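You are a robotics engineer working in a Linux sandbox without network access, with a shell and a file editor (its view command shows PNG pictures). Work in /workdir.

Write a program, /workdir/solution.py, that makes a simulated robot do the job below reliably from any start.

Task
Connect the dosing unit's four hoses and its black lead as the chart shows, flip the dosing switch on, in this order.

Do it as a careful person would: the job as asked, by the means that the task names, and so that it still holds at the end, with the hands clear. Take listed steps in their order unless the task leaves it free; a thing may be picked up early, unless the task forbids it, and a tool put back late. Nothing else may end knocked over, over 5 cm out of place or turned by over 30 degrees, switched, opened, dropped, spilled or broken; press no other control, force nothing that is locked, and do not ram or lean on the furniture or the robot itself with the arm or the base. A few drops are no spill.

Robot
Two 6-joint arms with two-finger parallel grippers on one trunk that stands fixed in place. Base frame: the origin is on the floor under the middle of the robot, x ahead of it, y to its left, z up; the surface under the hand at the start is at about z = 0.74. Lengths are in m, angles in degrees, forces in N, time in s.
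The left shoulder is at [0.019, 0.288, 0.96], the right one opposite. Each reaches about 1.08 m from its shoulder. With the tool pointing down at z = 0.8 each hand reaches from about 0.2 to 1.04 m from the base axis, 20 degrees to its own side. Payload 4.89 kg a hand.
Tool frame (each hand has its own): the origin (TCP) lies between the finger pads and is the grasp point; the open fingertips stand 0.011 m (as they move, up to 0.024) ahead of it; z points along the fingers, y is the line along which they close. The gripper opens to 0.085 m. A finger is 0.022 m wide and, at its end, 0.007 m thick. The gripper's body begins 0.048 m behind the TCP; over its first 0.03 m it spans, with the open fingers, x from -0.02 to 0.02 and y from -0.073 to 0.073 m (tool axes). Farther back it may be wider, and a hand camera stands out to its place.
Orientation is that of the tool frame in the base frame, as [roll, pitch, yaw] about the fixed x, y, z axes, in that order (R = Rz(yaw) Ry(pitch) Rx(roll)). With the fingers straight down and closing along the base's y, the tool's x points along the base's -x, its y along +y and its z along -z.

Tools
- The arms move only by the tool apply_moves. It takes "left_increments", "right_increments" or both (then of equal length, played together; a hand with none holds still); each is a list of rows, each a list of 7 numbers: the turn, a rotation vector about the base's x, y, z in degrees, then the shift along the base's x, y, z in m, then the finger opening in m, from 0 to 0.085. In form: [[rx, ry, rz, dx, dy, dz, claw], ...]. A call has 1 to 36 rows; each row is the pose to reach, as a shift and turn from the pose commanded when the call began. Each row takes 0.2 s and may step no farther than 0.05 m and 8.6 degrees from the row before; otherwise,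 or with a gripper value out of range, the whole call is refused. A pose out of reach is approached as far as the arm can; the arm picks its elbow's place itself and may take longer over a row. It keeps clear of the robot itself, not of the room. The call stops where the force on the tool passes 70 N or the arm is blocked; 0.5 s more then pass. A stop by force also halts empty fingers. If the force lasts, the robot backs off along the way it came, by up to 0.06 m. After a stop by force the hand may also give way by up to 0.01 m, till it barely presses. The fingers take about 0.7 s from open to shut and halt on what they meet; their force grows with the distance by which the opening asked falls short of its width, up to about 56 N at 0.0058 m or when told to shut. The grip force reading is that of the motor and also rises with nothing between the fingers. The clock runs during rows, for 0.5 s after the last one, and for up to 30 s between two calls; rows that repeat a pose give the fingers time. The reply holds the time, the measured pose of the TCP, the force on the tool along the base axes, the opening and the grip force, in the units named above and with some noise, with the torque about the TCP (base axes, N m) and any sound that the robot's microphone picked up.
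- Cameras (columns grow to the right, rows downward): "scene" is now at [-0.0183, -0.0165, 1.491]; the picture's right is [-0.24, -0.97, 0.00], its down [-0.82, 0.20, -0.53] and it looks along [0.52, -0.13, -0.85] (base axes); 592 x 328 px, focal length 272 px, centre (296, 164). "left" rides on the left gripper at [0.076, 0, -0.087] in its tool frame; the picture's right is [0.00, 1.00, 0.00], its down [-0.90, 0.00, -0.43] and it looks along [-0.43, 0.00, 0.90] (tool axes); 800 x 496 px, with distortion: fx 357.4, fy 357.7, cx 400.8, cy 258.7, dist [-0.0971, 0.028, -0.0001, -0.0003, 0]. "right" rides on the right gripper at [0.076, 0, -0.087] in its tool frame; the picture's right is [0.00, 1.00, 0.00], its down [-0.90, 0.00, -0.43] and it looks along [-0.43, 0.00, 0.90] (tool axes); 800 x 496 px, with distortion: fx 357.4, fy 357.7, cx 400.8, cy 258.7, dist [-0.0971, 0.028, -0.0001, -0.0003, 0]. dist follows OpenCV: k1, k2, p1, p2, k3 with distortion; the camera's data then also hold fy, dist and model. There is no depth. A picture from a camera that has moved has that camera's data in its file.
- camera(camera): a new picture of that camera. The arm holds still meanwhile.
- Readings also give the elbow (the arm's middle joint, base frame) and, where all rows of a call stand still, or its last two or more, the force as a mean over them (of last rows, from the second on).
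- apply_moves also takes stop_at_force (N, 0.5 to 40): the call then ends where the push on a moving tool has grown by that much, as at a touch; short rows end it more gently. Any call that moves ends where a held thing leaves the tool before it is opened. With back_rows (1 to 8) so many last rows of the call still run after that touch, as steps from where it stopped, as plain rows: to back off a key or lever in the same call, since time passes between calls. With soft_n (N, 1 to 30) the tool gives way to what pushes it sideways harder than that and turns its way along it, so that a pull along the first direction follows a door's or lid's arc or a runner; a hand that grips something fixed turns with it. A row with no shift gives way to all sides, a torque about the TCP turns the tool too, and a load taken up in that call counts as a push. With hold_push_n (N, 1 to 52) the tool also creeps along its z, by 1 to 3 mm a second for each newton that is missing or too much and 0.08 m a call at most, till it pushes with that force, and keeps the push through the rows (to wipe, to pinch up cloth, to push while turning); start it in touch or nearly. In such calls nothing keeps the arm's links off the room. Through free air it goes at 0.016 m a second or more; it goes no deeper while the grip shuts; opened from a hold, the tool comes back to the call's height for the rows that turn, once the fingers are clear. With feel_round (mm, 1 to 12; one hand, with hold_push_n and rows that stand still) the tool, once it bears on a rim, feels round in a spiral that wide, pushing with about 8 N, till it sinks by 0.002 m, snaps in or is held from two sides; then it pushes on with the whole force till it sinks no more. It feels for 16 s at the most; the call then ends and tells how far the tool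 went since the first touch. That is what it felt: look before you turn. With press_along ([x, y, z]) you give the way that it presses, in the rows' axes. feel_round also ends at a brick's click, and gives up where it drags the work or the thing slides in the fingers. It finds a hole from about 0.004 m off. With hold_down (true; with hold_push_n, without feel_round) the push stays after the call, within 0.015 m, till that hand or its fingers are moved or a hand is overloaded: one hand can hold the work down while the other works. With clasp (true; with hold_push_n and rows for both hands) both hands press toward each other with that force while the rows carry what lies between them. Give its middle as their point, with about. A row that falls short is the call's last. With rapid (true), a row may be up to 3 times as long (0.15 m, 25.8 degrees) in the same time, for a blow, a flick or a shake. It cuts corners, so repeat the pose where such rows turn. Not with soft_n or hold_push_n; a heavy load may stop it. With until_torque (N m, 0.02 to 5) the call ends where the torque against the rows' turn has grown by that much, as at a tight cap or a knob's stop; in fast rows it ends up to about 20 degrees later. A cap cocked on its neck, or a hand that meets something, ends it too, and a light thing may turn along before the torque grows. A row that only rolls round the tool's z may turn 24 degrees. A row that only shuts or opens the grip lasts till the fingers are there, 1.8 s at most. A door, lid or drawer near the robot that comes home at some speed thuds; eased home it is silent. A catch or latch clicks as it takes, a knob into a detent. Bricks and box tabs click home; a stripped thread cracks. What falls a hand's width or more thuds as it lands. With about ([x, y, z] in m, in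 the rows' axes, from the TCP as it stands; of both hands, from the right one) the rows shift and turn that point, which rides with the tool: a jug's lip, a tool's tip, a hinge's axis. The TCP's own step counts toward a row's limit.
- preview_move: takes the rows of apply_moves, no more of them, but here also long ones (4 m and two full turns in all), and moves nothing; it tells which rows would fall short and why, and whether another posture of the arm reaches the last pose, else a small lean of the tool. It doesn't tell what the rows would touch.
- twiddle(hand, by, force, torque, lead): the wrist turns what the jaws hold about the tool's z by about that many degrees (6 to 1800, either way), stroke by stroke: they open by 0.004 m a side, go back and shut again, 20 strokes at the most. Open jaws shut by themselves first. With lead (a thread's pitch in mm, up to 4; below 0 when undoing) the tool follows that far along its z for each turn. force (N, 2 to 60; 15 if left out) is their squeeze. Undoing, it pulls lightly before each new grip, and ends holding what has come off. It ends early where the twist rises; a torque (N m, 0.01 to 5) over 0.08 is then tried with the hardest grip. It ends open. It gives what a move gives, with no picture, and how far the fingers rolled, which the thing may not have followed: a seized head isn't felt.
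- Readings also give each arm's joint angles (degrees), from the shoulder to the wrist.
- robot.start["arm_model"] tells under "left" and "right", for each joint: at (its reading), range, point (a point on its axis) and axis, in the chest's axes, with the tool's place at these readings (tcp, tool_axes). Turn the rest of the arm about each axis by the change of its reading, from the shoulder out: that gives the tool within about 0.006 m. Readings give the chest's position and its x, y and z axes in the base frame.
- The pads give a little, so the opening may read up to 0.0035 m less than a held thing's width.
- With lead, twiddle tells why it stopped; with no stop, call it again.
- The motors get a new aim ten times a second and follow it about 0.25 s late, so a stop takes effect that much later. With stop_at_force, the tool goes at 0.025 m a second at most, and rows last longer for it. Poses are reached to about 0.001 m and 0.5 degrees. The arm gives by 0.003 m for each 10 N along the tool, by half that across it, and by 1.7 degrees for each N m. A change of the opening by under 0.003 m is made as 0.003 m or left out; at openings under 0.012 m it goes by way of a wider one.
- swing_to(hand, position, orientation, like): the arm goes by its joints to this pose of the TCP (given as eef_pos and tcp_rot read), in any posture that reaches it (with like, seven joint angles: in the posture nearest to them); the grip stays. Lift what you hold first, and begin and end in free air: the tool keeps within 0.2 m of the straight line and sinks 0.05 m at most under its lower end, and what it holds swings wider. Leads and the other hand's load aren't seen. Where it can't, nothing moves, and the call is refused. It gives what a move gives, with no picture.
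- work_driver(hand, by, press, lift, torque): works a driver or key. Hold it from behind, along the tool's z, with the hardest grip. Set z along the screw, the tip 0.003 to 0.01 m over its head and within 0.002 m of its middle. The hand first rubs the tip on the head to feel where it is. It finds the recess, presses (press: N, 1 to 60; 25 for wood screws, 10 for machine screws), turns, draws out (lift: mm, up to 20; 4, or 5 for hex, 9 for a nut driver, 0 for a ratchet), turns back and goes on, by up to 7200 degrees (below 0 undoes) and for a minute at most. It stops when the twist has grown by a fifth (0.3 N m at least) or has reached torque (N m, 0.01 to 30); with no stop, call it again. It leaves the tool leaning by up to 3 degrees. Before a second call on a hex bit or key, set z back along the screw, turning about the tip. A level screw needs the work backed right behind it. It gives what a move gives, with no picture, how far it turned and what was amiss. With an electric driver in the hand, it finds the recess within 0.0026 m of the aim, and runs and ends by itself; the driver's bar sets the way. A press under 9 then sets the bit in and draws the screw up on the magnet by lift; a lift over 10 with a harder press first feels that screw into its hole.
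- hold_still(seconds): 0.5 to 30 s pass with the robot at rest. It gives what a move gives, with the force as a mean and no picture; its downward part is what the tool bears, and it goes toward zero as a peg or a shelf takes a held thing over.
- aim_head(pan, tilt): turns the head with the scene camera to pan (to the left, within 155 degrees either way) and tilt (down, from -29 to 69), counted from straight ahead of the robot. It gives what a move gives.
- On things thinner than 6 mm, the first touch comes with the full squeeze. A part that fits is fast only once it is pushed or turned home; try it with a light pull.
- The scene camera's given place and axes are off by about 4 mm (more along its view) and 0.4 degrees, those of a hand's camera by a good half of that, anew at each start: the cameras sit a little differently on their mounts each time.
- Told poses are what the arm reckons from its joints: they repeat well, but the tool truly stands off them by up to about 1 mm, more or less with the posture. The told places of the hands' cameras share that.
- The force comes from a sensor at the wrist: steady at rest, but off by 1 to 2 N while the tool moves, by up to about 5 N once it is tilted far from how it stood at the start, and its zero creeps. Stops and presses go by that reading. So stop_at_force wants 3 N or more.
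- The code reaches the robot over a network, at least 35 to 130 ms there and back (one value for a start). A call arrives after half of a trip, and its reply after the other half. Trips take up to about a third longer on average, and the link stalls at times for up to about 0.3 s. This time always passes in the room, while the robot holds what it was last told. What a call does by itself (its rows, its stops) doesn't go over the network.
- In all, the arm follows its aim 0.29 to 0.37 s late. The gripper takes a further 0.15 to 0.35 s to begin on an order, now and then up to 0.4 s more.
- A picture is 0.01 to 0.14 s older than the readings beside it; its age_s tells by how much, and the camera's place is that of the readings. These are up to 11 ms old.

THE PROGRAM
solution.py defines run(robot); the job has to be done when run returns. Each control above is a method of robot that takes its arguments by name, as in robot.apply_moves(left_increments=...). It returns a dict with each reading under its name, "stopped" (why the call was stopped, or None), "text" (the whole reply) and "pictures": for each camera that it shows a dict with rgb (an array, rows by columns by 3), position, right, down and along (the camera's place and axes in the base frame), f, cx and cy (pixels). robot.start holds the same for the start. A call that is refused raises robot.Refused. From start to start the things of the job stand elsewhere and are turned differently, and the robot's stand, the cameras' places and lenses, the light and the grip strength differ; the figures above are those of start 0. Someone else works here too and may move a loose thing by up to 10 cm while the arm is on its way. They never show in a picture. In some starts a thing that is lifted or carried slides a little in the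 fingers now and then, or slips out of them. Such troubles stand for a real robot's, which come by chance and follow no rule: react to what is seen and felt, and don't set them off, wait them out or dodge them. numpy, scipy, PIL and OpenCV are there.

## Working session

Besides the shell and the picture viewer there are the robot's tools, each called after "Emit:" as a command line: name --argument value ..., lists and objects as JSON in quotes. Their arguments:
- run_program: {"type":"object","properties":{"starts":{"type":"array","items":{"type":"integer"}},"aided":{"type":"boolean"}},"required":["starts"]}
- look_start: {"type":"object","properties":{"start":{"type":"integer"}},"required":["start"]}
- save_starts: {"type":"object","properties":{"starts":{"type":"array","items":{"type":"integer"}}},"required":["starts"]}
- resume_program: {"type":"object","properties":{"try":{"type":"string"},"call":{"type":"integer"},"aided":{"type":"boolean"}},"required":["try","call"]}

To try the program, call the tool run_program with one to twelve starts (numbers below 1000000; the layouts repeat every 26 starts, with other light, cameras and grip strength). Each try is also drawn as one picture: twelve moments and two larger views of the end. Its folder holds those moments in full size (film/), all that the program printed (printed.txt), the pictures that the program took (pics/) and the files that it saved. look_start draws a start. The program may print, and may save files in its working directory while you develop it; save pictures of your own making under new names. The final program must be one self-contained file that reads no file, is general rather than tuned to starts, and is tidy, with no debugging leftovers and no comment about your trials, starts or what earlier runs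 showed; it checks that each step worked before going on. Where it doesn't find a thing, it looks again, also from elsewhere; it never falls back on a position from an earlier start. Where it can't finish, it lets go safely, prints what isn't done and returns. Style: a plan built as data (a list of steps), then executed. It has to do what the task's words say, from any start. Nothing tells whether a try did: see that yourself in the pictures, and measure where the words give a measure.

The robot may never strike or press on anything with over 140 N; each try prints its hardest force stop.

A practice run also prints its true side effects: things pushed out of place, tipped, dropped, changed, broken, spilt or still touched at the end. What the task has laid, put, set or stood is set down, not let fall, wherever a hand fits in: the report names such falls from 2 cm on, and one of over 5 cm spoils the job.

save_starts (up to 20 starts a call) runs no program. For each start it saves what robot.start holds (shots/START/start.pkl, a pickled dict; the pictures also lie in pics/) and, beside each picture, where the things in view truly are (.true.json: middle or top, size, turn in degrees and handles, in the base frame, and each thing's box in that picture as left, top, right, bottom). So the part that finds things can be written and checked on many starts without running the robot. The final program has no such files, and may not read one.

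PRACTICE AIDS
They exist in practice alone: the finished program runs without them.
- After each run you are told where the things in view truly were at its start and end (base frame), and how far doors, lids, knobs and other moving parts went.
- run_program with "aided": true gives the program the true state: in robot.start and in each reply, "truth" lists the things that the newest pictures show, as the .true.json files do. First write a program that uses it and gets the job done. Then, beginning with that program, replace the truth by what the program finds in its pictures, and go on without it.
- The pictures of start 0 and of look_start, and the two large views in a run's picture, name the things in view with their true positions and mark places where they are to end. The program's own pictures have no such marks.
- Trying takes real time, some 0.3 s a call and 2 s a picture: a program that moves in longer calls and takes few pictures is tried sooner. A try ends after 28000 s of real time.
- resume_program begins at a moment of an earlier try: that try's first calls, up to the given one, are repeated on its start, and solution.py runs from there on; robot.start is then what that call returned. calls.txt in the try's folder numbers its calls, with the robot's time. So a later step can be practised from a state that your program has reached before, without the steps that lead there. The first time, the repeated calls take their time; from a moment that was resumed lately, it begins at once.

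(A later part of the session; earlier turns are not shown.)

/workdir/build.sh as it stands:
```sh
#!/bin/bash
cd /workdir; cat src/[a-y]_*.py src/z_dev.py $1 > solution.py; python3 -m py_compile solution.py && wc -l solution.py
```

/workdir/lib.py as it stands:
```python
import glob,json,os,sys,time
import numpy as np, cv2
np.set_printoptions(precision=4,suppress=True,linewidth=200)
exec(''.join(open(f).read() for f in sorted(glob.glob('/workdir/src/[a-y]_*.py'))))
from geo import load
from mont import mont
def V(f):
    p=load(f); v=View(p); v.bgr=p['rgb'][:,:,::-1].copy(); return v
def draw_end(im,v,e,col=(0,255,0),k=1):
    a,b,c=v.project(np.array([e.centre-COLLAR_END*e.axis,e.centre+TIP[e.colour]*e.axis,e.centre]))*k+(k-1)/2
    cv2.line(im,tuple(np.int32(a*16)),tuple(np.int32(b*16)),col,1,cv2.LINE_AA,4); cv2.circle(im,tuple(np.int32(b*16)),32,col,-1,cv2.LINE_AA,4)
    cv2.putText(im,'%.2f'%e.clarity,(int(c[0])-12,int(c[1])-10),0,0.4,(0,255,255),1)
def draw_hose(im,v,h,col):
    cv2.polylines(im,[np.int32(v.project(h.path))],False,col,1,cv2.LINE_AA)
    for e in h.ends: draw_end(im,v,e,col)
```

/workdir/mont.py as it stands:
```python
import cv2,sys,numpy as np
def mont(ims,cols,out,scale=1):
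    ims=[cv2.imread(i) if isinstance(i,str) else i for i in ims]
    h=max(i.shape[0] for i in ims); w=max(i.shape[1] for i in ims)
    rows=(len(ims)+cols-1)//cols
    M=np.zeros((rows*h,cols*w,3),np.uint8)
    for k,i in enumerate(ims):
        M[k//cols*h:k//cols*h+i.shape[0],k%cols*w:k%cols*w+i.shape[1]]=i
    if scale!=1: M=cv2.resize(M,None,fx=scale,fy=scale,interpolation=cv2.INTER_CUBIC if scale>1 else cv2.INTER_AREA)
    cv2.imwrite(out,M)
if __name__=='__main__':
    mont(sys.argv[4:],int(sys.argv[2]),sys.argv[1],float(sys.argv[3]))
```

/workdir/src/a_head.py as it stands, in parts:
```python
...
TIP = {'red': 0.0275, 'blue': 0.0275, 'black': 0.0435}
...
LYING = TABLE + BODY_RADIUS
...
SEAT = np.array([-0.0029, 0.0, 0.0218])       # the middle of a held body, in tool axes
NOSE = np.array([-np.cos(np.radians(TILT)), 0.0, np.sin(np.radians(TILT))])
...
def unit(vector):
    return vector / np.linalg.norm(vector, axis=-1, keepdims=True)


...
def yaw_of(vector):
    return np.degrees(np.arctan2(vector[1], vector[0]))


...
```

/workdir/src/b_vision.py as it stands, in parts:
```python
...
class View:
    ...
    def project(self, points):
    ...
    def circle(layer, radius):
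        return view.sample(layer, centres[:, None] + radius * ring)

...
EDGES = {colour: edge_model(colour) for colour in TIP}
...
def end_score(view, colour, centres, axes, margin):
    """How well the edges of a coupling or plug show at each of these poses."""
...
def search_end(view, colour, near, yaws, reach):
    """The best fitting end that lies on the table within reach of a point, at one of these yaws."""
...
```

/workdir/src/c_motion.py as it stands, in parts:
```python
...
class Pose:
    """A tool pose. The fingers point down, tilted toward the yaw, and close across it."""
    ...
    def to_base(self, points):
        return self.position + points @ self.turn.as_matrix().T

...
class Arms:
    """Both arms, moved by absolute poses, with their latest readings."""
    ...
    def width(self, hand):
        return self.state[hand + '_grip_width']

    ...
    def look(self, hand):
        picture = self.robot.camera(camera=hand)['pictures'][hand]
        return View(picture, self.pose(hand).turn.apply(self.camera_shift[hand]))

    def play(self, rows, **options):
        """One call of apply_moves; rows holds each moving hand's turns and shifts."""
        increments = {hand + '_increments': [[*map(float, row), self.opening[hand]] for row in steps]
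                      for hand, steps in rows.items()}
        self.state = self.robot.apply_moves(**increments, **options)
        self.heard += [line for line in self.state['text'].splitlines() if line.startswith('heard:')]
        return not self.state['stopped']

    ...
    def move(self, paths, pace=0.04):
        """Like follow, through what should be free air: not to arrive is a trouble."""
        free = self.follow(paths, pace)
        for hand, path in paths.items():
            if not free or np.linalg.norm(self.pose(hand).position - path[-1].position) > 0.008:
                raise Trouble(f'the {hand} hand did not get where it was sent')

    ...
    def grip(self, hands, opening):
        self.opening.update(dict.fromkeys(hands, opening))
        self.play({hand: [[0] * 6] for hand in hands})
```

```bash
cd /workdir && cut -c1-230 runs/015_start7/log.txt; ls runs/015_start7 runs/015_start7/pics
```

```text
#1 t141.6 rt1 l [0.429, 0.0357, 1.0301] [-179.9, -12.0, 179.8] F[1.2, -0.2, 0.2] w0.0851 r [0.4001, -0.5005, 1.0302] [179.9, 0.0, -179.7] F[0.3, 0.0, -0.1] w0.0851
#2 camera left
#3 camera right
#4 t144.7 rt5 l [0.4, 0.1204, 1.03] [180.0, 22.3, -179.9] F[-0.6, -0.5, -0.3] w0.0851 r [0.3995, -0.2195, 1.03] [-179.6, 22.0, 179.8] F[0.0, -0.2, 0.3] w0.0851
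#5 camera left
#6 camera right
row [ 0.5029 -0.1145  0.7845] {'left': array([ 0.0018, -0.0004,  0.0013]), 'right': array([0.0004, 0.0009, 0.0016])}
#7 t147.9 rt8 l [0.4289, 0.0347, 1.0303] [-180.0, -12.1, -179.9] F[0.9, 0.0, -0.4] w0.0851 r [0.4005, -0.5005, 1.03] [179.8, 0.1, -179.9] F[0.0, 0.6, -0.1] w0.0851
#8 camera left
map 1 [('red', [([0.454, -0.201], -83), ([0.406, 0.259], 98)])]
#9 t154.3 rt14 l [0.4078, 0.2486, 0.8275] [-179.9, 23.0, -82.5] F[0.4, -0.2, 1.8] w0.0304
#10 camera left
take left red [0.4129 0.2596 0.7485] [0.0068 0.0006 0.    ] 96.64681120257615 0.7220855951309204
#11 t155.6 rt16 l [0.414, 0.2477, 0.7867] [-179.9, 23.0, -83.1] F[0.4, -1.1, 1.8] w0.0304
#12 t157.3 rt17 l [0.4145, 0.2489, 0.7676] [179.6, 23.1, -83.7] F[0.6, -0.4, 1.3] w0.0304
down left [0.0003 0.0004 0.0002]
#13 t158.7 rt18 l [0.4145, 0.2489, 0.7677] [179.6, 23.1, -83.7] F[0.3, -0.5, 1.1] w0.0167
#14 t165.6 rt31 l [0.2998, 1.0742, 0.7777] [-179.6, 22.9, -89.8] F[0.2, -1.3, 1.3] w0.0167
#15 t166.9 rt33 l [0.2999, 1.0742, 0.7678] [179.8, 23.0, -90.0] F[-0.1, -0.6, 0.9] w0.0167
#16 t168.1 rt34 l [0.2998, 1.0742, 0.7679] [179.8, 23.0, -90.0] F[0.1, -0.8, 1.3] w0.03
#17 t173.0 rt37 l [0.5305, 0.8352, 1.0297] [179.7, -12.0, -179.9] F[0.3, 0.1, -0.1] w0.03 r [0.4005, -0.5006, 1.03] [179.8, -0.4, -179.9] F[-0.1, 0.4, 0.2] w0.0851
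#18 camera left
map 2 [('red', [([0.537, 0.627], -98), ([0.575, 1.085], 89)])]
#19 t179.0 rt43 l [0.5384, 0.6379, 0.8271] [-179.7, 23.0, 82.4] F[0.3, 0.5, -1.1] w0.03
#20 camera left
take left red [0.5398 0.6327 0.7485] [0.0026 0.0062 0.    ] -97.93709638283525 0.4727061092853546
#21 t180.4 rt44 l [0.5409, 0.6437, 0.7879] [179.8, 23.0, 82.2] F[0.3, 0.5, -1.1] w0.03
#22 t182.2 rt46 l [0.5416, 0.6442, 0.7672] [179.8, 23.0, 81.7] F[0.0, -0.1, -0.7] w0.03
down left [ 0.0003  0.0004 -0.0002]
#23 t183.7 rt47 l [0.5416, 0.6442, 0.7672] [179.8, 23.0, 81.7] F[-0.1, 0.3, -0.8] w0.0167
#24 t190.2 rt61 l [0.2827, 0.0267, 0.7776] [-179.7, 23.2, 90.3] F[0.2, -0.3, -0.9] w0.0167
#25 t191.4 rt63 l [0.2827, 0.0267, 0.7679] [-179.8, 22.7, 90.2] F[-0.2, 0.2, -0.6] w0.0167
#26 t192.7 rt64 l [0.2829, 0.0267, 0.768] [-179.9, 22.7, 90.2] F[-0.4, 0.6, -1.3] w0.0304
#27 t197.5 rt67 l [0.4286, 0.2353, 1.0298] [179.9, -11.9, 179.8] F[0.0, -0.2, 0.4] w0.0304 r [0.4001, -0.5002, 1.0303] [179.9, 0.2, 179.6] F[0.0, 0.7, 0.2] w0.0851
#28 camera left
map 3 [('red', [([0.279, 0.009], -95), ([0.39, 0.454], 70)])]
#29 t201.3 rt71 l [0.4003, 0.5, 1.0] [180.0, -0.2, -135.0] F[0.2, -0.1, -0.2] w0.0304
#30 t206.6 rt74 l [0.3863, 0.4428, 0.8273] [180.0, 23.2, -109.8] F[0.1, -0.9, 1.1] w0.0304 r [0.2796, 0.02, 0.8273] [179.8, 23.2, 85.3] F[-0.2, -0.1, -0.3] w0.0304
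#31 camera right
take right red [0.2803 0.0133 0.7485] [0.0016 0.0047 0.    ] -93.68982337206187 0.4351983070373535
#32 camera left
take left red [0.3953 0.4535 0.7485] [ 0.0051 -0.      0.    ] 69.8291473403375 0.672991156578064
#33 t208.1 rt77 l [0.3914, 0.4433, 0.7872] [-180.0, 23.1, -110.3] F[0.1, -1.5, 1.7] w0.0304 r [0.2811, 0.0241, 0.7872] [179.9, 22.8, 86.2] F[0.2, -0.3, -0.7] w0.0304
#34 t209.8 rt78 l [0.3912, 0.4426, 0.7677] [-179.9, 22.6, -110.2] F[0.4, -0.8, 1.5] w0.0304 r [0.2814, 0.0243, 0.7673] [179.9, 22.8, 86.3] F[-0.1, -0.5, -0.1] w0.0304
down right [ 0.0003 -0.0001 -0.0001]
down left [-0.0002 -0.0004  0.0003]
#35 t211.2 rt80 l [0.3912, 0.4425, 0.7677] [-179.9, 22.6, -110.2] F[0.6, -0.9, 1.5] w0.0167 r [0.2814, 0.0245, 0.7673] [179.9, 23.3, 86.3] F[0.2, -0.1, -0.2] w0.0173
#36 t216.1 rt90 l [0.4427, 0.0646, 0.8831] [179.9, 23.0, -179.9] F[-0.6, -1.0, -0.6] w0.0167 r [0.4422, -0.2249, 0.8833] [-179.5, 23.0, 180.0] F[-0.2, 1.4, 0.6] w0.0173
#37 camera left
held left [-1.8305  0.3142  0.    ] [-0.0166  1.2451 -0.    ] 0.4280315637588501
held left [-2.7397  0.3522  0.3572] [-0.0369  0.5953 -1.9242] 0.44750136137008667
socket left [-0.0001  0.0005  0.    ] 0.5822302103042603
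#38 camera right
held right [-0.453  -0.1477  0.    ] [-0.0166 -1.1973 -0.    ] 0.37711846828460693
held right [-5.0072 -0.0292  2.319 ] [-0.1246 -1.0669 -3.5657] 0.3951292932033539
socket right [0.0007 0.0006 0.    ] 0.6532709002494812
#39 t218.6 rt97 l [0.4537, 0.0464, 0.8034] [179.9, 23.1, -179.9] F[-0.7, -0.9, -1.0] w0.0167 r [0.4546, -0.2053, 0.8039] [179.6, 23.0, 180.0] F[-0.3, 0.8, 0.6] w0.0173
#40 t219.6 rt99 l [0.4579, 0.0459, 0.8034] [179.9, 23.1, -179.9] F[-0.2, -0.8, -0.8] w0.0167 r [0.4588, -0.2042, 0.8028] [-179.9, 22.9, -179.8] F[-0.1, 0.5, 0.6] w0.0173
#41 camera scene
#42 t220.7 rt100 r [0.4588, -0.2042, 0.8028] [-179.9, 22.9, -179.8] F[0.0, 0.5, 0.3] w0.0173
push right [-6.1608  0.7164 -0.7013] [0. 0. 0.] [ 0.2 22.9 -0.1] []
#43 t221.6 rt101 r [0.4609, -0.2044, 0.8027] [-179.9, 22.9, -179.8] F[-0.6, 0.6, 0.3] w0.0173
push right [-4.0608  0.5164 -0.8013] [-0.53  0.2  -0.22] [ 0.2 22.9 -0.1] []
#44 t222.5 rt103 r [0.4632, -0.2037, 0.8029] [-179.9, 22.9, 179.7] F[-0.4, 0.6, 0.0] w0.0173
push right [-1.7616  0.8791 -0.6013] [-0.33  0.2  -0.52] [-0.3 22.9 -0.1] []
#45 t223.3 rt104 r [0.4653, -0.2039, 0.8026] [-179.9, 22.9, -179.8] F[-0.8, 0.7, 0.3] w0.0167
push right [ 0.3392  1.0164 -0.9013] [-0.73  0.3  -0.22] [ 0.2 22.9 -0.1] []
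#46 t224.2 rt105 r [0.4658, -0.2042, 0.8029] [-179.9, 22.8, -179.8] F[-4.5, 0.6, 1.4] w0.0167
push right [ 0.8059  0.7163 -0.6688] [-4.43  0.2   0.88] [ 0.2 22.8 -0.1] []
#47 t225.0 rt107 r [0.4663, -0.2042, 0.8031] [179.8, 23.0, 179.5] F[-7.7, -1.2, 1.8] w0.0167
push right [ 1.3718  0.4143 -0.3337] [-7.63 -1.6   1.28] [-0.5 23.   0.2] []
#48 t225.9 rt108 r [0.468, -0.2047, 0.803] [179.8, 22.6, -180.0] F[-10.1, 0.1, 1.9] w0.0167
push right [ 2.9391  0.2519 -0.7033] [-10.03  -0.3    1.38] [ 0.  22.6  0.2] []
#49 t226.8 rt110 r [0.4698, -0.2046, 0.8027] [-179.9, 23.0, 180.0] F[-10.7, -1.6, 2.1] w0.0167
push right [ 4.8723  0.1815 -0.7338] [-10.63  -2.     1.58] [-0.  23.  -0.1] []
#50 t227.6 rt111 r [0.4706, -0.2045, 0.8026] [-179.8, 22.9, 180.0] F[-10.7, -1.5, 0.9] w0.0167
push right [ 5.6391  0.2247 -0.9012] [-10.63  -1.9    0.38] [-0.  22.9 -0.2] []
#51 t228.5 rt112 r [0.4716, -0.2047, 0.8026] [-179.8, 22.7, -179.9] F[-15.0, -0.7, 1.9] w0.0167
push right [ 6.5727  0.092  -1.036 ] [-14.93  -1.1    1.38] [ 0.1 22.7 -0.2] []
#52 t229.3 rt113 r [0.4716, -0.2048, 0.8025] [179.9, 22.7, 180.0] F[-19.6, -0.5, 2.0] w0.0167
push right [ 6.5726  0.0951 -1.1361] [-19.53  -0.9    1.48] [ 0.  22.7  0.1] []
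#53 t230.2 rt115 r [0.4723, -0.2048, 0.8025] [179.9, 22.5, -179.9] F[-25.0, -0.1, 3.0] w0.0167
push right [ 7.2055  0.1623 -1.2707] [-24.93  -0.5    2.48] [ 0.1 22.5  0.1] []
#54 t231.0 rt116 r [0.4731, -0.2049, 0.8022] [-179.8, 22.5, -179.7] F[-28.6, 0.4, 1.9] w0.0167
push right [ 8.0056  0.0264 -1.5706] [-28.53   0.     1.38] [ 0.3 22.5 -0.2] []
#55 t231.9 rt118 r [0.4732, -0.2047, 0.8021] [-179.8, 22.7, 180.0] F[-33.5, -1.0, 1.9] w0.0167
push right [ 8.1726  0.0247 -1.536 ] [-33.43  -1.4    1.38] [-0.  22.7 -0.2] []
#56 t232.7 rt119 r [0.4734, -0.2047, 0.8021] [-179.7, 22.6, -179.9] F[-38.3, -0.5, 2.7] w0.0167
push right [ 8.3393  0.0352 -1.6031] [-38.23  -0.9    2.18] [ 0.1 22.6 -0.3] []
#57 t233.6 rt120 r [0.4747, -0.2049, 0.8018] [179.8, 23.0, 180.0] F[-37.6, -0.9, 2.1] w0.0167
push right [ 9.7723  0.0519 -1.6337] [-37.53  -1.3    1.58] [ 0.  23.   0.2] []
#58 t234.4 rt122 r [0.4761, -0.2049, 0.802] [179.9, 22.9, -179.8] F[-41.2, -0.3, 2.8] w0.0167
push right [11.1388  0.13   -1.5013] [-41.13  -0.7    2.28] [ 0.2 22.9  0.1] []
#59 t235.3 rt123 r [0.4772, -0.2048, 0.8018] [180.0, 22.9, -179.9] F[-43.6, 0.1, 0.7] w0.0163
push right [12.2392  0.1058 -1.7014] [-43.53  -0.3    0.18] [ 0.1 22.9  0. ] []
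#60 t236.2 rt124 r [0.478, -0.2047, 0.802] [180.0, 22.8, -180.0] F[-45.0, -0.3, 1.5] w0.0163
push right [13.006   0.1383 -1.5688] [-44.93  -0.7    0.98] [ 0.  22.8  0. ] []
#61 t237.0 rt125 r [0.4795, -0.2047, 0.8019] [-180.0, 22.7, 180.0] F[-48.1, -0.2, 1.5] w0.0163
push right [14.4727  0.1383 -1.7362] [-48.03  -0.6    0.98] [-0.  22.7 -0. ] []
ease right [ 0.0206  0.0001 -0.0015] [-48.03  -0.6    0.98] [-0.  22.7 -0. ]
#62 t238.0 rt127 r [0.4794, -0.2047, 0.8018] [179.9, 23.3, 179.9] F[-20.9, 0.6, -3.4] w0.0163
ease right [ 0.0205  0.0001 -0.0016] [-20.83   0.2   -3.92] [-0.1 23.3  0.1]
#63 t238.8 rt128 r [0.4793, -0.2048, 0.8017] [179.8, 23.7, 179.9] F[-11.4, 3.0, -4.2] w0.0163
ease right [ 0.0204  0.     -0.0017] [-11.33   2.6   -4.72] [-0.1 23.7  0.2]
#64 t239.7 rt129 r [0.4792, -0.2047, 0.8017] [-180.0, 23.9, 179.8] F[-6.5, 2.7, -5.1] w0.0163
ease right [ 0.0203  0.0001 -0.0017] [-6.43  2.3  -5.62] [-0.2 23.9 -0. ]
#65 t240.5 rt130 r [0.4793, -0.2047, 0.8018] [-180.0, 23.8, 179.9] F[-4.2, 2.1, -5.5] w0.0163
#66 t242.2 rt132 r [0.4793, -0.2047, 0.8018] [-179.9, 23.7, 179.9] F[-0.2, 0.9, 0.4] w0.03
#67 t243.3 rt133 l [0.4578, 0.0459, 0.8033] [179.9, 23.1, -179.9] F[-0.1, -0.5, -0.6] w0.0167
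push left [-6.2665 -0.0003 -0.0663] [0. 0. 0.] [ 0.1 23.1  0.1] []
#68 t244.1 rt135 l [0.4603, 0.0468, 0.8034] [-179.5, 23.0, 179.9] F[-0.6, -0.5, -0.7] w0.0167
push left [-3.8003  0.4238 -0.0327] [-0.48  0.08  0.02] [-0.1 23.  -0.5] []
#69 t245.0 rt136 l [0.462, 0.0466, 0.8034] [179.9, 23.1, -179.8] F[-1.1, -0.8, -0.4] w0.0167
push left [-2.0667  0.7673  0.0337] [-0.98 -0.22  0.32] [ 0.2 23.1  0.1] []
#70 t245.9 rt137 l [0.4641, 0.0462, 0.8034] [179.9, 23.1, 179.7] F[-0.3, -1.2, -1.1] w0.0167
push left [0.0335 0.0294 0.0337] [-0.18 -0.62 -0.38] [-0.3 23.1  0.1] []
#71 t246.7 rt139 l [0.4655, 0.0461, 0.8033] [179.9, 23.1, 179.7] F[-0.9, -0.1, -0.5] w0.0167
push left [ 1.4335 -0.0706 -0.0663] [-0.78  0.48  0.22] [-0.3 23.1  0.1] []
#72 t247.6 rt140 l [0.4666, 0.0462, 0.8037] [179.8, 22.9, -179.7] F[-5.3, 0.7, 0.2] w0.0167
push left [2.4664 0.4913 0.1988] [-5.18  1.28  0.92] [ 0.3 22.9  0.2] []
#73 t248.4 rt141 l [0.4685, 0.047, 0.8037] [-179.8, 22.5, -179.9] F[-7.5, 2.0, -0.2] w0.0167
push left [ 4.2341  0.929  -0.0706] [-7.38  2.58  0.52] [ 0.1 22.5 -0.2] []
#74 t249.3 rt143 l [0.4703, 0.0468, 0.8035] [-179.9, 22.7, -179.8] F[-6.9, 1.3, -0.3] w0.0167
push left [ 6.101   0.8532 -0.1361] [-6.78  1.88  0.42] [ 0.2 22.7 -0.1] []
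#75 t250.2 rt144 l [0.4713, 0.0469, 0.8032] [-179.9, 23.0, -180.0] F[-9.0, 0.4, 0.3] w0.0167
push left [ 7.2007  0.8186 -0.2338] [-8.88  0.98  1.02] [ 0.  23.  -0.1] []
#76 t251.1 rt146 l [0.4723, 0.0471, 0.8034] [-180.0, 22.7, -180.0] F[-13.8, 1.1, -0.2] w0.0167
push left [ 8.1011  1.0754 -0.2362] [-13.68   1.68   0.52] [ 0.  22.7  0. ] []
#77 t252.0 rt147 l [0.4728, 0.047, 0.8035] [-179.9, 22.9, 179.9] F[-16.8, -0.5, 1.0] w0.0167
push left [ 8.6674  0.8511 -0.0013] [-16.68   0.08   1.72] [-0.1 22.9 -0.1] []
#78 t252.8 rt148 l [0.4736, 0.0472, 0.8035] [180.0, 22.7, 179.9] F[-19.2, 0.0, -0.4] w0.0167
push left [ 9.401   1.108  -0.1362] [-19.08   0.58   0.32] [-0.1 22.7  0. ] []
#79 t253.7 rt149 l [0.4737, 0.0472, 0.8033] [180.0, 22.6, 179.9] F[-24.0, 0.8, 2.1] w0.0167
push left [ 9.4675  1.1081 -0.4035] [-23.88   1.38   2.82] [-0.1 22.6  0. ] []
#80 t254.6 rt150 l [0.4742, 0.0467, 0.8034] [179.6, 22.6, 179.7] F[-28.8, 1.5, 1.1] w0.0167
push left [ 9.968   0.7007 -0.3028] [-28.68   2.08   1.82] [-0.3 22.6  0.4] []
#81 t255.4 rt152 l [0.4769, 0.0471, 0.8032] [-179.9, 23.1, 179.9] F[-25.8, 1.9, -0.1] w0.0167 heard: snap
push left [12.8335  0.951  -0.1663] [-25.68   2.48   0.62] [-0.1 23.1 -0.1] ['heard: snap']
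ease left [ 0.0188  0.0011 -0.0002] [-25.68   2.48   0.62] [-0.1 23.1 -0.1]
#82 t256.3 rt153 l [0.4778, 0.0469, 0.8034] [-179.8, 23.5, -179.6] F[-10.3, 0.6, -2.1] w0.0167
ease left [ 0.0197  0.0009 -0.    ] [-10.18   1.18  -1.38] [ 0.4 23.5 -0.2]
#83 t257.1 rt155 l [0.4778, 0.0469, 0.8034] [179.8, 23.6, 180.0] F[-6.8, 0.7, -2.0] w0.0167
ease left [ 0.0197  0.0009 -0.    ] [-6.68  1.28 -1.28] [ 0.  23.6  0.2]
#84 t258.0 rt156 l [0.4779, 0.0468, 0.8036] [179.9, 23.3, -179.9] F[-4.1, -0.5, -1.5] w0.0167
ease left [0.0198 0.0008 0.0002] [-3.98  0.08 -0.78] [ 0.1 23.3  0.1]
#85 t259.2 rt157 l [0.4786, 0.0467, 0.8041] [179.9, 23.8, -179.9] F[-0.3, -0.9, -0.6] w0.03
#86 camera left
#87 camera right
#88 t261.1 rt159 l [0.4636, 0.0473, 0.8536] [179.9, 23.8, -179.9] F[-0.2, -0.6, -1.1] w0.03 r [0.4656, -0.2051, 0.8542] [-179.9, 24.2, 179.9] F[0.2, 0.6, 0.0] w0.03
#89 t266.7 rt163 l [0.5298, 0.8352, 1.0302] [-179.7, -12.2, 180.0] F[0.7, -0.2, 0.1] w0.03 r [0.4006, -0.5, 1.0297] [179.6, 0.3, -179.9] F[0.5, 0.6, 0.2] w0.03
#90 camera left
map 4 [('blue', [([0.377, 0.623], -92), ([0.38, 1.086], 90)]), ('blue', [([0.424, 0.625], -93), ([0.448, 1.086], 87)])]
#91 t273.0 rt169 l [0.3775, 0.6341, 0.8274] [-180.0, 22.9, 88.2] F[-0.4, 0.7, -1.0] w0.03
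#92 camera left
take left blue [0.3798 0.6294 0.7485] [0.0024 0.0063 0.    ] -91.35585386746703 0.4578174352645874
#93 t274.4 rt171 l [0.3808, 0.6407, 0.7879] [-180.0, 23.4, 88.7] F[0.1, 0.7, -0.4] w0.03
#94 t276.2 rt172 l [0.3794, 0.6409, 0.767] [179.9, 22.8, 88.7] F[-0.1, 0.4, -0.8] w0.03
down left [-0.0006  0.0003 -0.0004]
#95 t277.7 rt173 l [0.3794, 0.6409, 0.7671] [179.9, 22.8, 88.7] F[-0.3, 0.7, -0.6] w0.0167
#96 t283.9 rt186 l [0.2828, 0.026, 0.7775] [-179.9, 23.0, 89.8] F[0.0, 0.0, -1.0] w0.0167
#97 t285.2 rt188 l [0.2825, 0.0265, 0.7677] [179.7, 23.0, 90.1] F[-0.3, 0.5, -0.9] w0.0167
#98 t286.6 rt190 l [0.2825, 0.0265, 0.7677] [179.7, 23.0, 90.1] F[-0.1, 0.6, -0.7] w0.0304
#99 t291.5 rt192 l [0.4296, 0.2361, 1.0298] [-180.0, -12.0, 180.0] F[0.9, 0.2, 0.0] w0.0304 r [0.4002, -0.4998, 1.03] [-179.9, -0.2, 179.6] F[0.4, 0.8, 0.2] w0.03
#100 camera left
map 5 [('blue', [([0.279, 0.008], -94), ([0.372, 0.458], 74)]), ('blue', [([0.423, 0.621], -92)])]
#101 t295.4 rt196 l [0.4002, 0.4995, 1.0002] [-179.7, -0.1, -135.2] F[0.3, -0.6, 0.3] w0.0304
#102 t300.1 rt199 l [0.3685, 0.4473, 0.8274] [179.9, 23.2, -105.8] F[0.5, -1.1, 1.2] w0.0304 r [0.2799, 0.0195, 0.8272] [-179.9, 22.9, 86.4] F[-0.4, 0.3, 0.3] w0.03
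#103 camera right
take right blue [0.2813 0.0129 0.7485] [0.0018 0.0047 0.    ] -92.63363522944614 0.3985840380191803
runs/015_start7:
calls.txt
film
film.png
log.txt
map01.png
map02.png
map03.png
map04.png
map05.png
pics
printed.txt
solution.py

runs/015_start7/pics:
073_left.json
073_left.png
074_right.json
074_right.png
076_left.json
076_left.png
077_right.json
077_right.png
079_left.json
079_left.png
082_left.json
082_left.png
091_left.json
091_left.png
094_left.json
094_left.png
103_left.json
103_left.png
107_right.json
107_right.png
108_left.json
108_left.png
114_left.json
114_left.png
115_right.json
115_right.png
118_scene.json
118_scene.png
166_left.json
166_left.png
167_right.json
167_right.png
170_left.json
170_left.png
173_left.json
173_left.png
182_left.json
182_left.png
185_right.json
185_right.png
```

View /workdir/runs/015_start7/film.png

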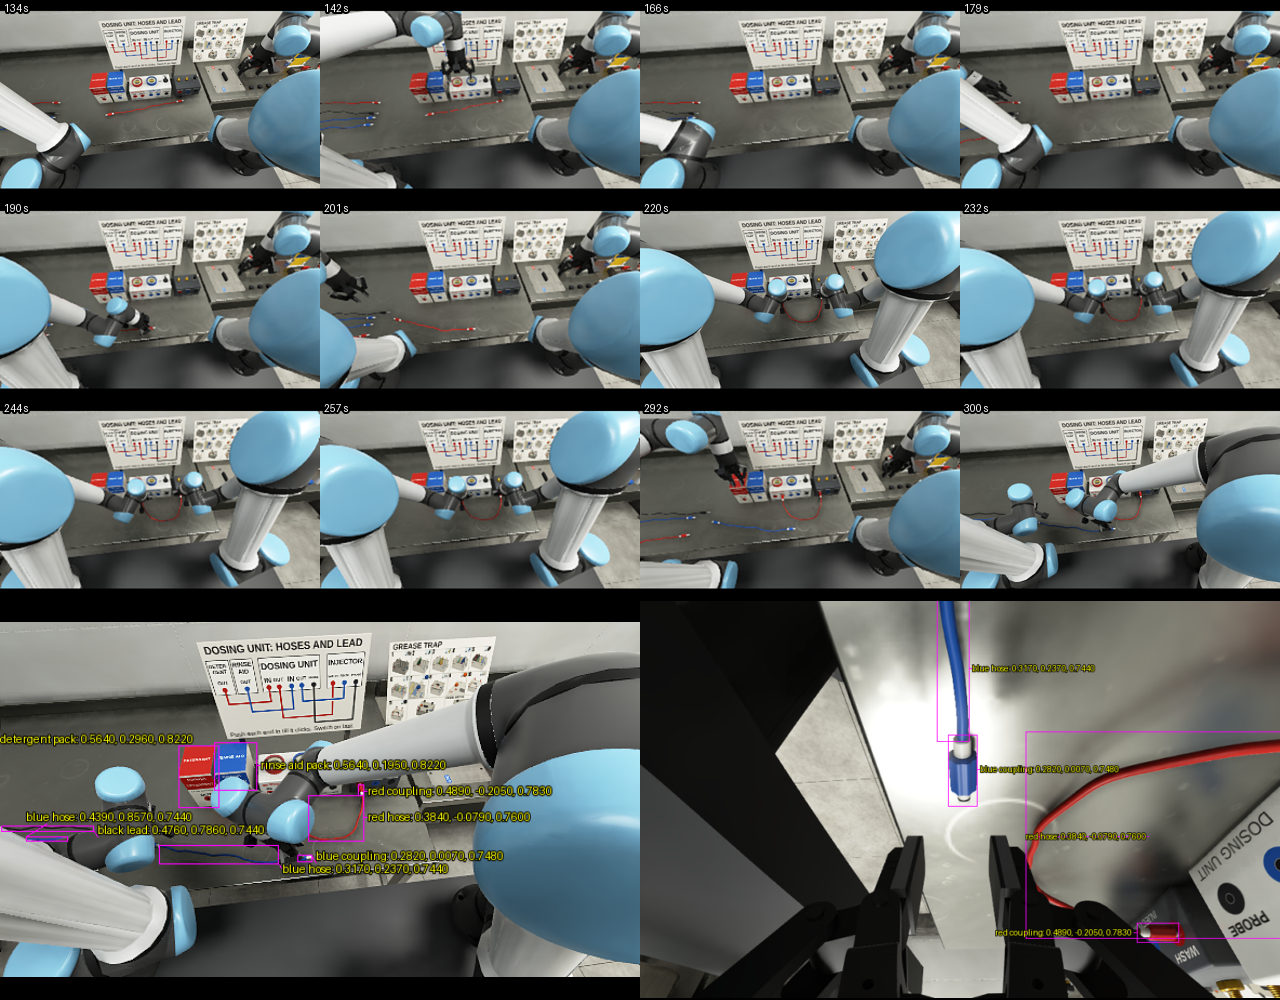

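```bash
cd /workdir && cat > t5.py <<'EOF'
from lib import *
R='runs/015_start7/pics/'
ims=[]
for f,col,c,yaw,sh in [('185_right','blue',(0.282,0.007),-92.6,(0.0004,0.0009,0.0016)),('107_right','red',(0.281,0.009),-94,(0.0004,0.0009,0.0016)),('094_left','red',(0.538,0.627),-98,(0.0018,-0.0004,0.0013)),('108_left','red',(0.393,0.4535),70,(0.0018,-0.0004,0.0013))]:
    v=V(R+f+'.png')
    # tool axes from camera axes
    r,d,a=v.axes
    ty=r; tx=-0.90*d-0.43*a; tz=-0.43*d+0.90*a
    v.eye=v.eye+np.array(sh)@np.array([tx,ty,tz])
    e=search_end(v,col,np.array([*c,LYING]),yaw+np.arange(-24,25,6),0.015)
    print(f,e.centre,yaw_of(e.axis),e.clarity)
    for s in np.arange(-0.008,0.0101,0.002):
        print('  ',round(s*1000),np.round([end_score(v,col,(e.centre+s*e.axis)[None],e.axis[None],m)[0] for m in (0.003,0.0006)],2),end='')
    print()
    k=4; im=cv2.resize(v.bgr,None,fx=k,fy=k,interpolation=cv2.INTER_CUBIC)
    p=v.project(e.centre)*k
    sight=unit(v.eye-e.centre); across=unit(np.cross(e.axis,sight)); facing=np.cross(across,e.axis)
    for layer,sign,(s,behind,ahead,angle,sw,lw) in EDGES[col]:
        rad=behind if e.axis@sight<0 else ahead
        P=e.centre+s[:,None]*e.axis+(rad*np.sin(np.radians(angle)))[:,None]*across+(rad*np.cos(np.radians(angle)))[:,None]*facing
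        for q in v.project(P)*k+1.5: cv2.circle(im,tuple(np.int32(q)),2,(0,255,0) if sign else (0,255,255),-1)
    x,y=np.int32(p); ims.append(im[y-350:y+200,x-150:x+150])
cv2.imwrite('v/a.png',np.hstack(ims))
EOF
python3 t5.py
```

```text
185_right [0.2812 0.0129 0.7485] -92.62428433082624 0.40247321128845215
   -8 [-0.15  0.07]   -6 [0.19 0.1 ]   -4 [0.4  0.11]   -2 [0.76 0.18]   0 [0.75 0.39]   2 [0.7  0.24]   4 [0.45 0.05]   6 [0.26 0.13]   8 [0.16 0.12]   10 [0.19 0.11]
107_right [0.2803 0.0133 0.7485] -93.41673170931412 0.4210427403450012
   -8 [-0.16  0.08]   -6 [0.18 0.1 ]   -4 [0.39 0.11]   -2 [0.8  0.18]   0 [0.76 0.41]   2 [0.71 0.23]   4 [0.46 0.04]   6 [0.2  0.14]   8 [0.11 0.14]   10 [0.21 0.12]
094_left [0.5398 0.6327 0.7485] -97.93087445908654 0.4726252555847168
   -8 [-0.18  0.1 ]   -6 [0.1  0.14]   -4 [0.42 0.15]   -2 [0.78 0.21]   0 [0.77 0.46]   2 [0.72 0.26]   4 [0.47 0.12]   6 [0.21 0.14]   8 [0.13 0.15]   10 [0.2  0.12]
108_left [0.3953 0.4535 0.7485] 69.81453958468157 0.6729673743247986
   -8 [-0.14  0.18]   -6 [0.26 0.2 ]   -4 [0.55 0.22]   -2 [0.89 0.34]   0 [0.86 0.66]   2 [0.91 0.31]   4 [0.63 0.28]   6 [0.37 0.29]   8 [0.37 0.22]   10 [0.27 0.18]
```

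View /workdir/v/a.png

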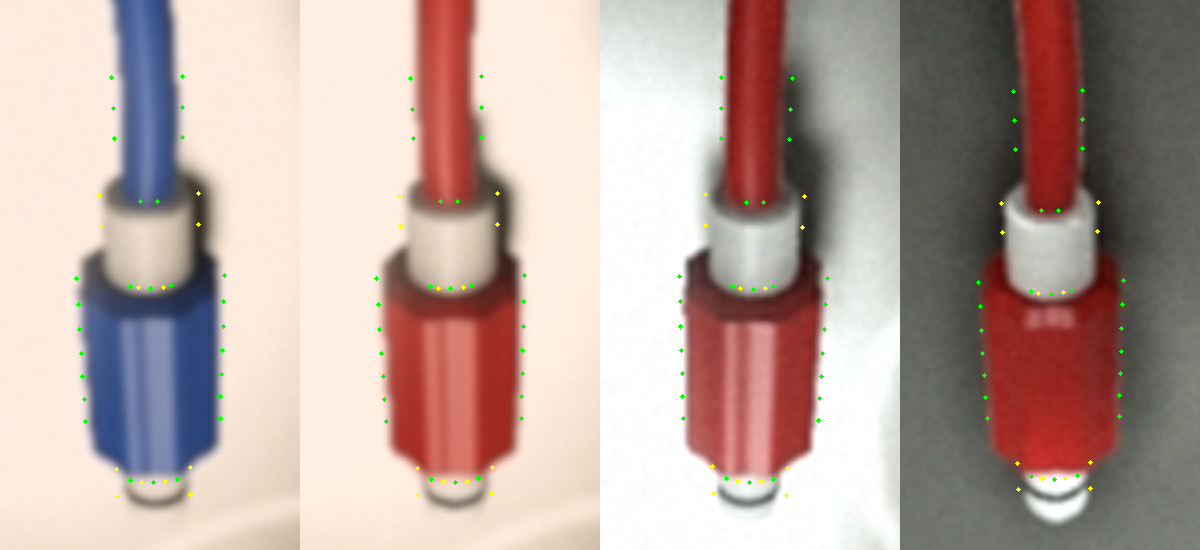

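```bash
cd /workdir && sed -n '88,100p' runs/015_start7/calls.txt; python3 - <<'EOF'
import cv2,numpy as np
R='/workdir/runs/015_start7/pics/'
ims=[cv2.imread(R+f+'.png') for f in ('114_left','115_right','166_left','167_right')]
cv2.imwrite('/workdir/v/a.png',np.vstack([np.hstack(ims[:2]),np.hstack(ims[2:])]))
EOF
```

```text
88 208.1 s apply_moves
89 209.8 s apply_moves
90 211.2 s apply_moves
91 216.1 s apply_moves
92 216.1 s camera
93 216.2 s camera
94 218.6 s apply_moves
95 219.6 s apply_moves
96 219.7 s camera
97 220.7 s apply_moves
98 221.6 s apply_moves
99 222.5 s apply_moves
100 223.3 s apply_moves
```

View /workdir/v/a.png

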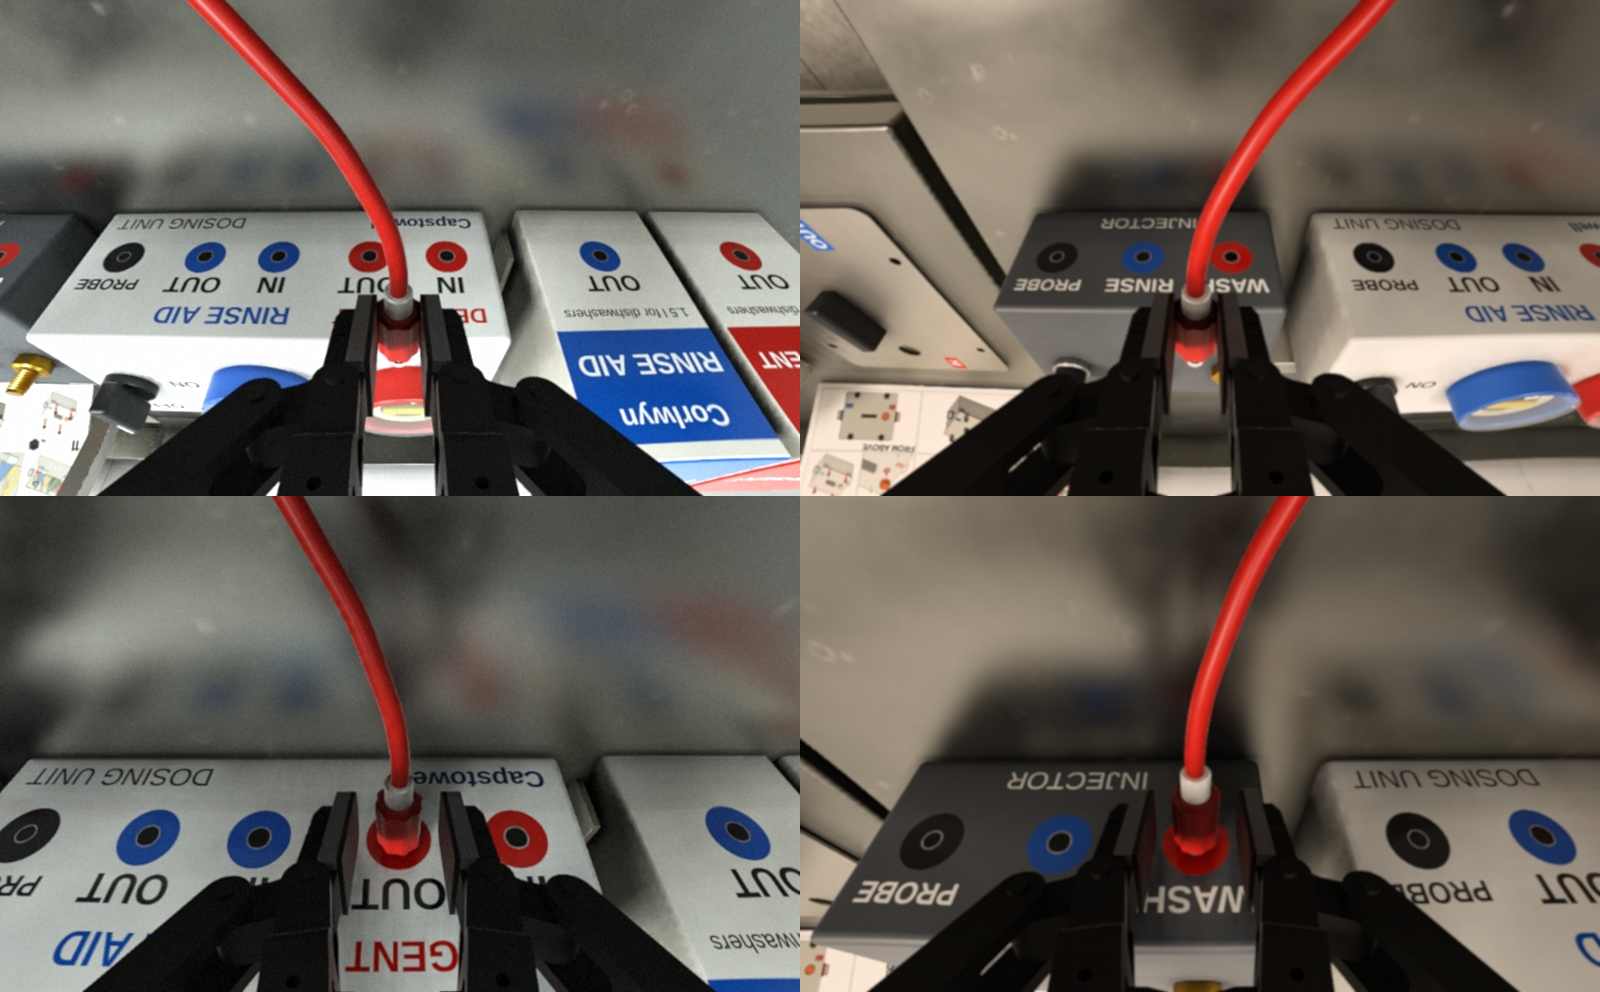

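```bash
cd /workdir && cat > exp4.py <<'EOF'
def push(a, hand, front, limit=40, gain=0.6, dz=0.0, dy=0.0, step=0.002):
    a.play({hand: [[0,0,0,0,dy,dz]] * 3}); a.play({hand: [[0] * 6] * 2})
    zero = a.force(hand); m0=np.array(a.state[hand+'_moment'])
    a.heard.clear()
    T=SEAT + TIP['red'] * NOSE
    for _ in range(30):
        pose, force = a.pose(hand), a.force(hand) - zero
        tip = pose.to_base(T)
        M=np.array(a.state[hand+'_moment'])-m0-np.cross(pose.to_base(SEAT)-pose.position,force)
        print(hand[0], np.round((tip - front.to_base(T) - 0.006 * X) * 1000,1), np.round(force,1), np.round(M,2), np.round(pose.angles,1), a.heard)
        if a.heard or -force[0] > limit: break
        turn = Rotation.from_rotvec(0.7 * (front.turn * pose.turn.inv()).as_rotvec())
        lever = pose.position - tip
        shift = np.array([step, gain * force[1] / 6700, gain * force[2] / 4000]) + turn.apply(lever) - lever
        a.play({hand: [[*turn.as_rotvec(degrees=True), *shift]]*2})
    return zero,m0
def show(a,hand,front,zero,m0,tag):
    T=SEAT + TIP['red'] * NOSE
    pose, force = a.pose(hand), a.force(hand) - zero
    M=np.array(a.state[hand+'_moment'])-m0-np.cross(pose.to_base(SEAT)-pose.position,force)
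    print(tag, np.round((pose.to_base(T) - front.to_base(T) - 0.006 * X) * 1000,1), np.round(force,1), np.round(M,2), np.round(pose.angles,1), a.heard)
def run(robot):
    import builtins; builtins.print=log
    a=Arms(robot); a.opening=dict(left=0.0,right=0.0)
    p=a.pose('right'); front=Pose(p.position,0,23,0)
    zero,m0=push(a,'right',front,limit=32)
    for tag,row in [('z+',[0,0,0,0,0,0.001])]*3+[('z-',[0,0,0,0,0,-0.001])]*5+[('z+',[0,0,0,0,0,0.001])]*2+[('y+',[0,0,0,0,0.001,0])]*2+[('y-',[0,0,0,0,-0.001,0])]*4+[('y+',[0,0,0,0,0.001,0])]*2+[('rz+',[0,0,1,0,-0.0007,0])]*2+[('rz-',[0,0,-1,0,0.0007,0])]*4:
        a.play({'right':[row]*2}); show(a,'right',front,zero,m0,tag)
        if a.heard: break
EOF
./build.sh exp4.py
```

```text
807 solution.py
```

Emit:
resume_program --try "015_start7" --call 95

```text
start 7: the program ran to its end; ended at 261 s after 39 calls; force stops 0; side effects: dose red hose a is still touched; dose red hose b is still touched; picture: runs/016_start7/film.png
truly, at the start (base frame, m): red hose middle [0.434, 0.031, 0.744]; red coupling middle [0.409, 0.263, 0.748], turned 14.0 degrees; red coupling middle [0.457, -0.202, 0.748], turned -174.0 degrees; blue hose middle [0.329, 0.05, 0.744]; blue coupling middle [0.314, 0.283, 0.748], turned 4.0 degrees; blue coupling middle [0.343, -0.183, 0.748], turned 11.0 degrees; red hose middle [0.283, 0.025, 0.744]; red coupling middle [0.272, 0.258, 0.748], turned 4.0 degrees; red coupling middle [0.287, -0.209, 0.748], turned 177.0 degrees; blue hose middle [0.377, -0.054, 0.744]; blue coupling middle [0.359, 0.179, 0.748], turned 18.0 degrees; blue coupling middle [0.368, -0.287, 0.748], turned 174.0 degrees; black lead middle [0.309, -0.102, 0.744]; black plug middle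 [0.305, 0.139, 0.748], turned 177.0 degrees; black plug middle [0.321, -0.344, 0.748], turned 2.0 degrees; dosing switch middle [0.566, -0.114, 0.857], turned to 0.0 degrees (shut 0.0, open 90.0)
truly, at the end (base frame, m): blue hose middle [0.383, 0.856, 0.744]; blue coupling middle [0.384, 1.089, 0.748], turned 0.0 degrees; blue coupling middle [0.38, 0.622, 0.749], turned 0.0 degrees; red hose middle [0.374, -0.082, 0.76]; red coupling middle [0.474, 0.046, 0.785], turned 73.0 degrees; red coupling middle [0.489, -0.204, 0.783], turned -115.0 degrees; blue hose middle [0.439, 0.857, 0.744]; blue coupling middle [0.452, 1.09, 0.748], turned -3.0 degrees; blue coupling middle [0.427, 0.624, 0.749], turned 178.0 degrees; black lead middle [0.476, 0.786, 0.744]; black plug middle [0.505, 1.026, 0.749], turned 172.0 degrees; black plug middle [0.455, 0.546, 0.749], turned -4.0 degrees; dosing switch middle [0.566, -0.114, 0.857], turned to 0.0 degrees (shut 0.0, open 90.0); rinse aid pack middle [0.564, 0.195, 0.822], turned -90.0 degrees; detergent pack middle [0.564, 0.296, 0.822], turned -90.0 degrees; trap lid middle [0.635, -0.585, 0.756], turned 180.0 degrees
truly, parts that move: dosing switch turns from 0 (shut) to 90 (open) degrees: 0 at the start, 0 to 0 on the way, 0 at the end
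```

```bash
cd /workdir && cat $(ls -d runs/* | tail -1)/log.txt
```

```text
r [-6.   0.1 -0.1] [0. 0. 0.] [0. 0. 0.] [ 0.2 22.9 -0.1] []
r [-3.8 -0.2 -0.2] [-0. -0. -0.] [ 0.01 -0.    0.01] [ 0.2 22.9 -0.1] []
r [-1.8  0.3 -0.5] [ 0.5 -0.1  0.5] [0.01 0.08 0.01] [-0.3 22.9 -0.1] []
r [0.3 0.4 0.1] [ 0.2 -0.   0.5] [0.   0.03 0.  ] [ 0.2 23.  -0.1] []
r [0.7 0.2 0.2] [-4.5  0.5  1.5] [-0.07 -0.05 -0.02] [ 0.2 22.8 -0.1] []
r [ 1.4 -0.1  0.2] [-8.  -1.6  2. ] [-0.05 -0.06 -0.08] [-0.5 23.   0.2] []
r [ 2.6 -0.3 -0.3] [-10.8   0.7   1.6] [-0.1  -0.13 -0.03] [ 0.1 22.5  0.2] []
r [ 4.8 -0.4 -0.2] [-8.8 -0.9 -0.6] [ 0.01 -0.11 -0.06] [ 0.1 22.9 -0.1] []
r [ 5.6 -0.3 -0.2] [-10.9  -1.    0.3] [ 0.01 -0.15 -0.06] [ 0.1 22.8 -0.2] []
r [ 6.1 -0.4 -0.5] [-17.   -1.    1.5] [-0.01 -0.2  -0.04] [-0.1 23.   0.1] []
r [ 6.4 -0.4 -0.7] [-19.7  -0.2   2.1] [-0.01 -0.17 -0.04] [ 0.1 22.7  0. ] []
r [ 7.3 -0.5 -0.9] [-23.2  -0.    1.7] [-0.04 -0.12 -0.03] [ 0.2 22.5 -0.1] []
r [ 7.5 -0.6 -1.1] [-27.9  -1.6   3.1] [-0.03 -0.15 -0.04] [-0.4 22.6  0. ] []
r [ 7.9 -0.6 -1.3] [-33.   -2.    1.6] [-0.02 -0.03 -0.06] [ 0.2 22.5 -0.2] []
z+ [ 7.9 -0.5 -1.2] [-32.    0.6  -0.9] [-0.04 -0.06 -0.04] [ 0.4 22.5 -0.1] []
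z+ [ 8.2 -0.5 -1.4] [-32.   -0.9  -3.5] [-0.07 -0.06 -0.08] [ 0.3 22.3 -0.2] []
z+ [ 8.2 -0.5 -1.3] [-28.3   0.9  -6.8] [-0.06  0.03 -0.02] [ 0.4 22.3 -0.2] []
z- [ 8.2 -0.6 -1.2] [-29.5  -1.4  -4.1] [-0.03 -0.03 -0.05] [ 0.2 22.4 -0.2] []
z- [ 8.3 -0.5 -1.3] [-29.4   0.8  -1.8] [-0.04  0.01 -0.07] [ 0.3 22.4 -0.2] []
z- [ 8.3 -0.6 -1.2] [-29.9   0.6   0.9] [-0.01 -0.01 -0.05] [ 0.3 22.5 -0.1] []
z- [ 8.3 -0.6 -1.2] [-29.9   0.3   3.6] [-0.01  0.01 -0.03] [ 0.3 22.6 -0.1] []
z- [ 8.3 -0.6 -1.1] [-30.4   0.3   6.1] [-0.03  0.02 -0.04] [ 0.3 22.7 -0.1] []
z+ [ 8.4 -0.6 -1.1] [-30.5  -2.3   3.6] [ 0.01 -0.08 -0.03] [ 0.3 22.7 -0.2] []
z+ [ 8.4 -0.7 -1.1] [-29.7   0.4   0.6] [-0.04 -0.12 -0.03] [ 0.3 22.7 -0.2] []
y+ [ 8.5 -0.6 -1.1] [-30.   -2.    1.1] [-0.02 -0.06 -0.04] [ 0.3 22.7 -0.2] []
y+ [ 8.5 -0.7 -1.1] [-30.7  -4.4   1.1] [-0.02 -0.07 -0.09] [ 0.1 22.7 -0.4] []
y- [ 8.5 -0.6 -1.1] [-30.3  -1.7   1. ] [-0.1  -0.06 -0.12] [ 0.1 22.7 -0.3] []
y- [ 8.9 -0.6 -1.2] [-29.8   0.7   0.6] [-0.06 -0.1  -0.08] [ 0.2 22.7 -0.2] []
y- [ 8.9 -0.5 -1.2] [-29.4   0.4   1.2] [-0.05 -0.05 -0.06] [ 0.3 22.7 -0.1] []
y- [ 8.9 -0.5 -1.2] [-29.1   3.1   0.6] [-0.04 -0.07 -0.01] [ 0.4 22.7  0. ] []
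y+ [ 8.9 -0.6 -1.2] [-29.    3.2   0.4] [-0.05 -0.09 -0.01] [ 0.4 22.7  0. ] []
y+ [ 9.  -0.6 -1.2] [-30.2  -1.9   0.9] [-0.04 -0.1  -0.01] [ 0.3 22.7 -0.2] []
rz+ [ 8.9 -0.6 -1.3] [-29.3   0.1   1.3] [-0.04 -0.08 -0.06] [ 1.1 22.7  0. ] []
rz+ [ 9.  -0.3 -1.2] [-29.1  -0.2   0.7] [-0.03  0.11 -0.17] [ 1.9 22.8  0.2] []
rz- [ 9.1 -0.6 -1.3] [-29.4  -1.3   0.9] [-0.   -0.07  0.  ] [ 1.1 22.7 -0.2] []
rz- [ 9.2 -0.8 -1.3] [-29.3  -1.8   1.3] [-0.09  0.11  0.13] [ 0.5 22.8 -0.2] []
rz- [ 9.4 -0.6 -1.3] [-30.1  -0.2   1.2] [-0.08 -0.1   0.01] [-0.4 22.7 -0.1] []
rz- [ 9.5 -0.9 -1.2] [-27.7  -1.7   0.7] [ 0.   -0.05  0.12] [-1.5 22.8 -0.1] []
```

```bash
cd /workdir && python3 - <<'EOF'
s=open('exp4.py').read()
s=s[:s.index('    zero,m0=push(a,')]+'''    zero,m0=push(a,'right',front,limit=20)
    print(a.state['text'])
    def ease(hand):
        for _ in range(4):
            pose, force = a.pose(hand), a.force(hand) - zero
            if force[0] > -3: break
            turn = Rotation.from_rotvec(0.7 * (front.turn * pose.turn.inv()).as_rotvec())
            a.play({hand: [[*turn.as_rotvec(degrees=True), (force[0]) / 4000, 0, 0]]})
    ease('right')
    a.grip(['right'],0.026); a.look('right')
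    p=a.pose('right')
    a.move({'right':[Pose(np.array([p.position[0]-0.024,front.position[1],front.position[2]-0.003]),0,23)]},0.01)
    a.look('right')
    a.grip(['right'],0.0); print('w',a.width('right'),a.force('right'))
    a.look('right')
    zero,m0=push(a,'right',a.pose('right'),limit=60)
    a.look('right')
    ease('right')
    a.grip(['right'],0.026); a.look('right')
'''
open('exp5.py','w').write(s)
EOF
./build.sh exp5.py
```

```text
822 solution.py
```

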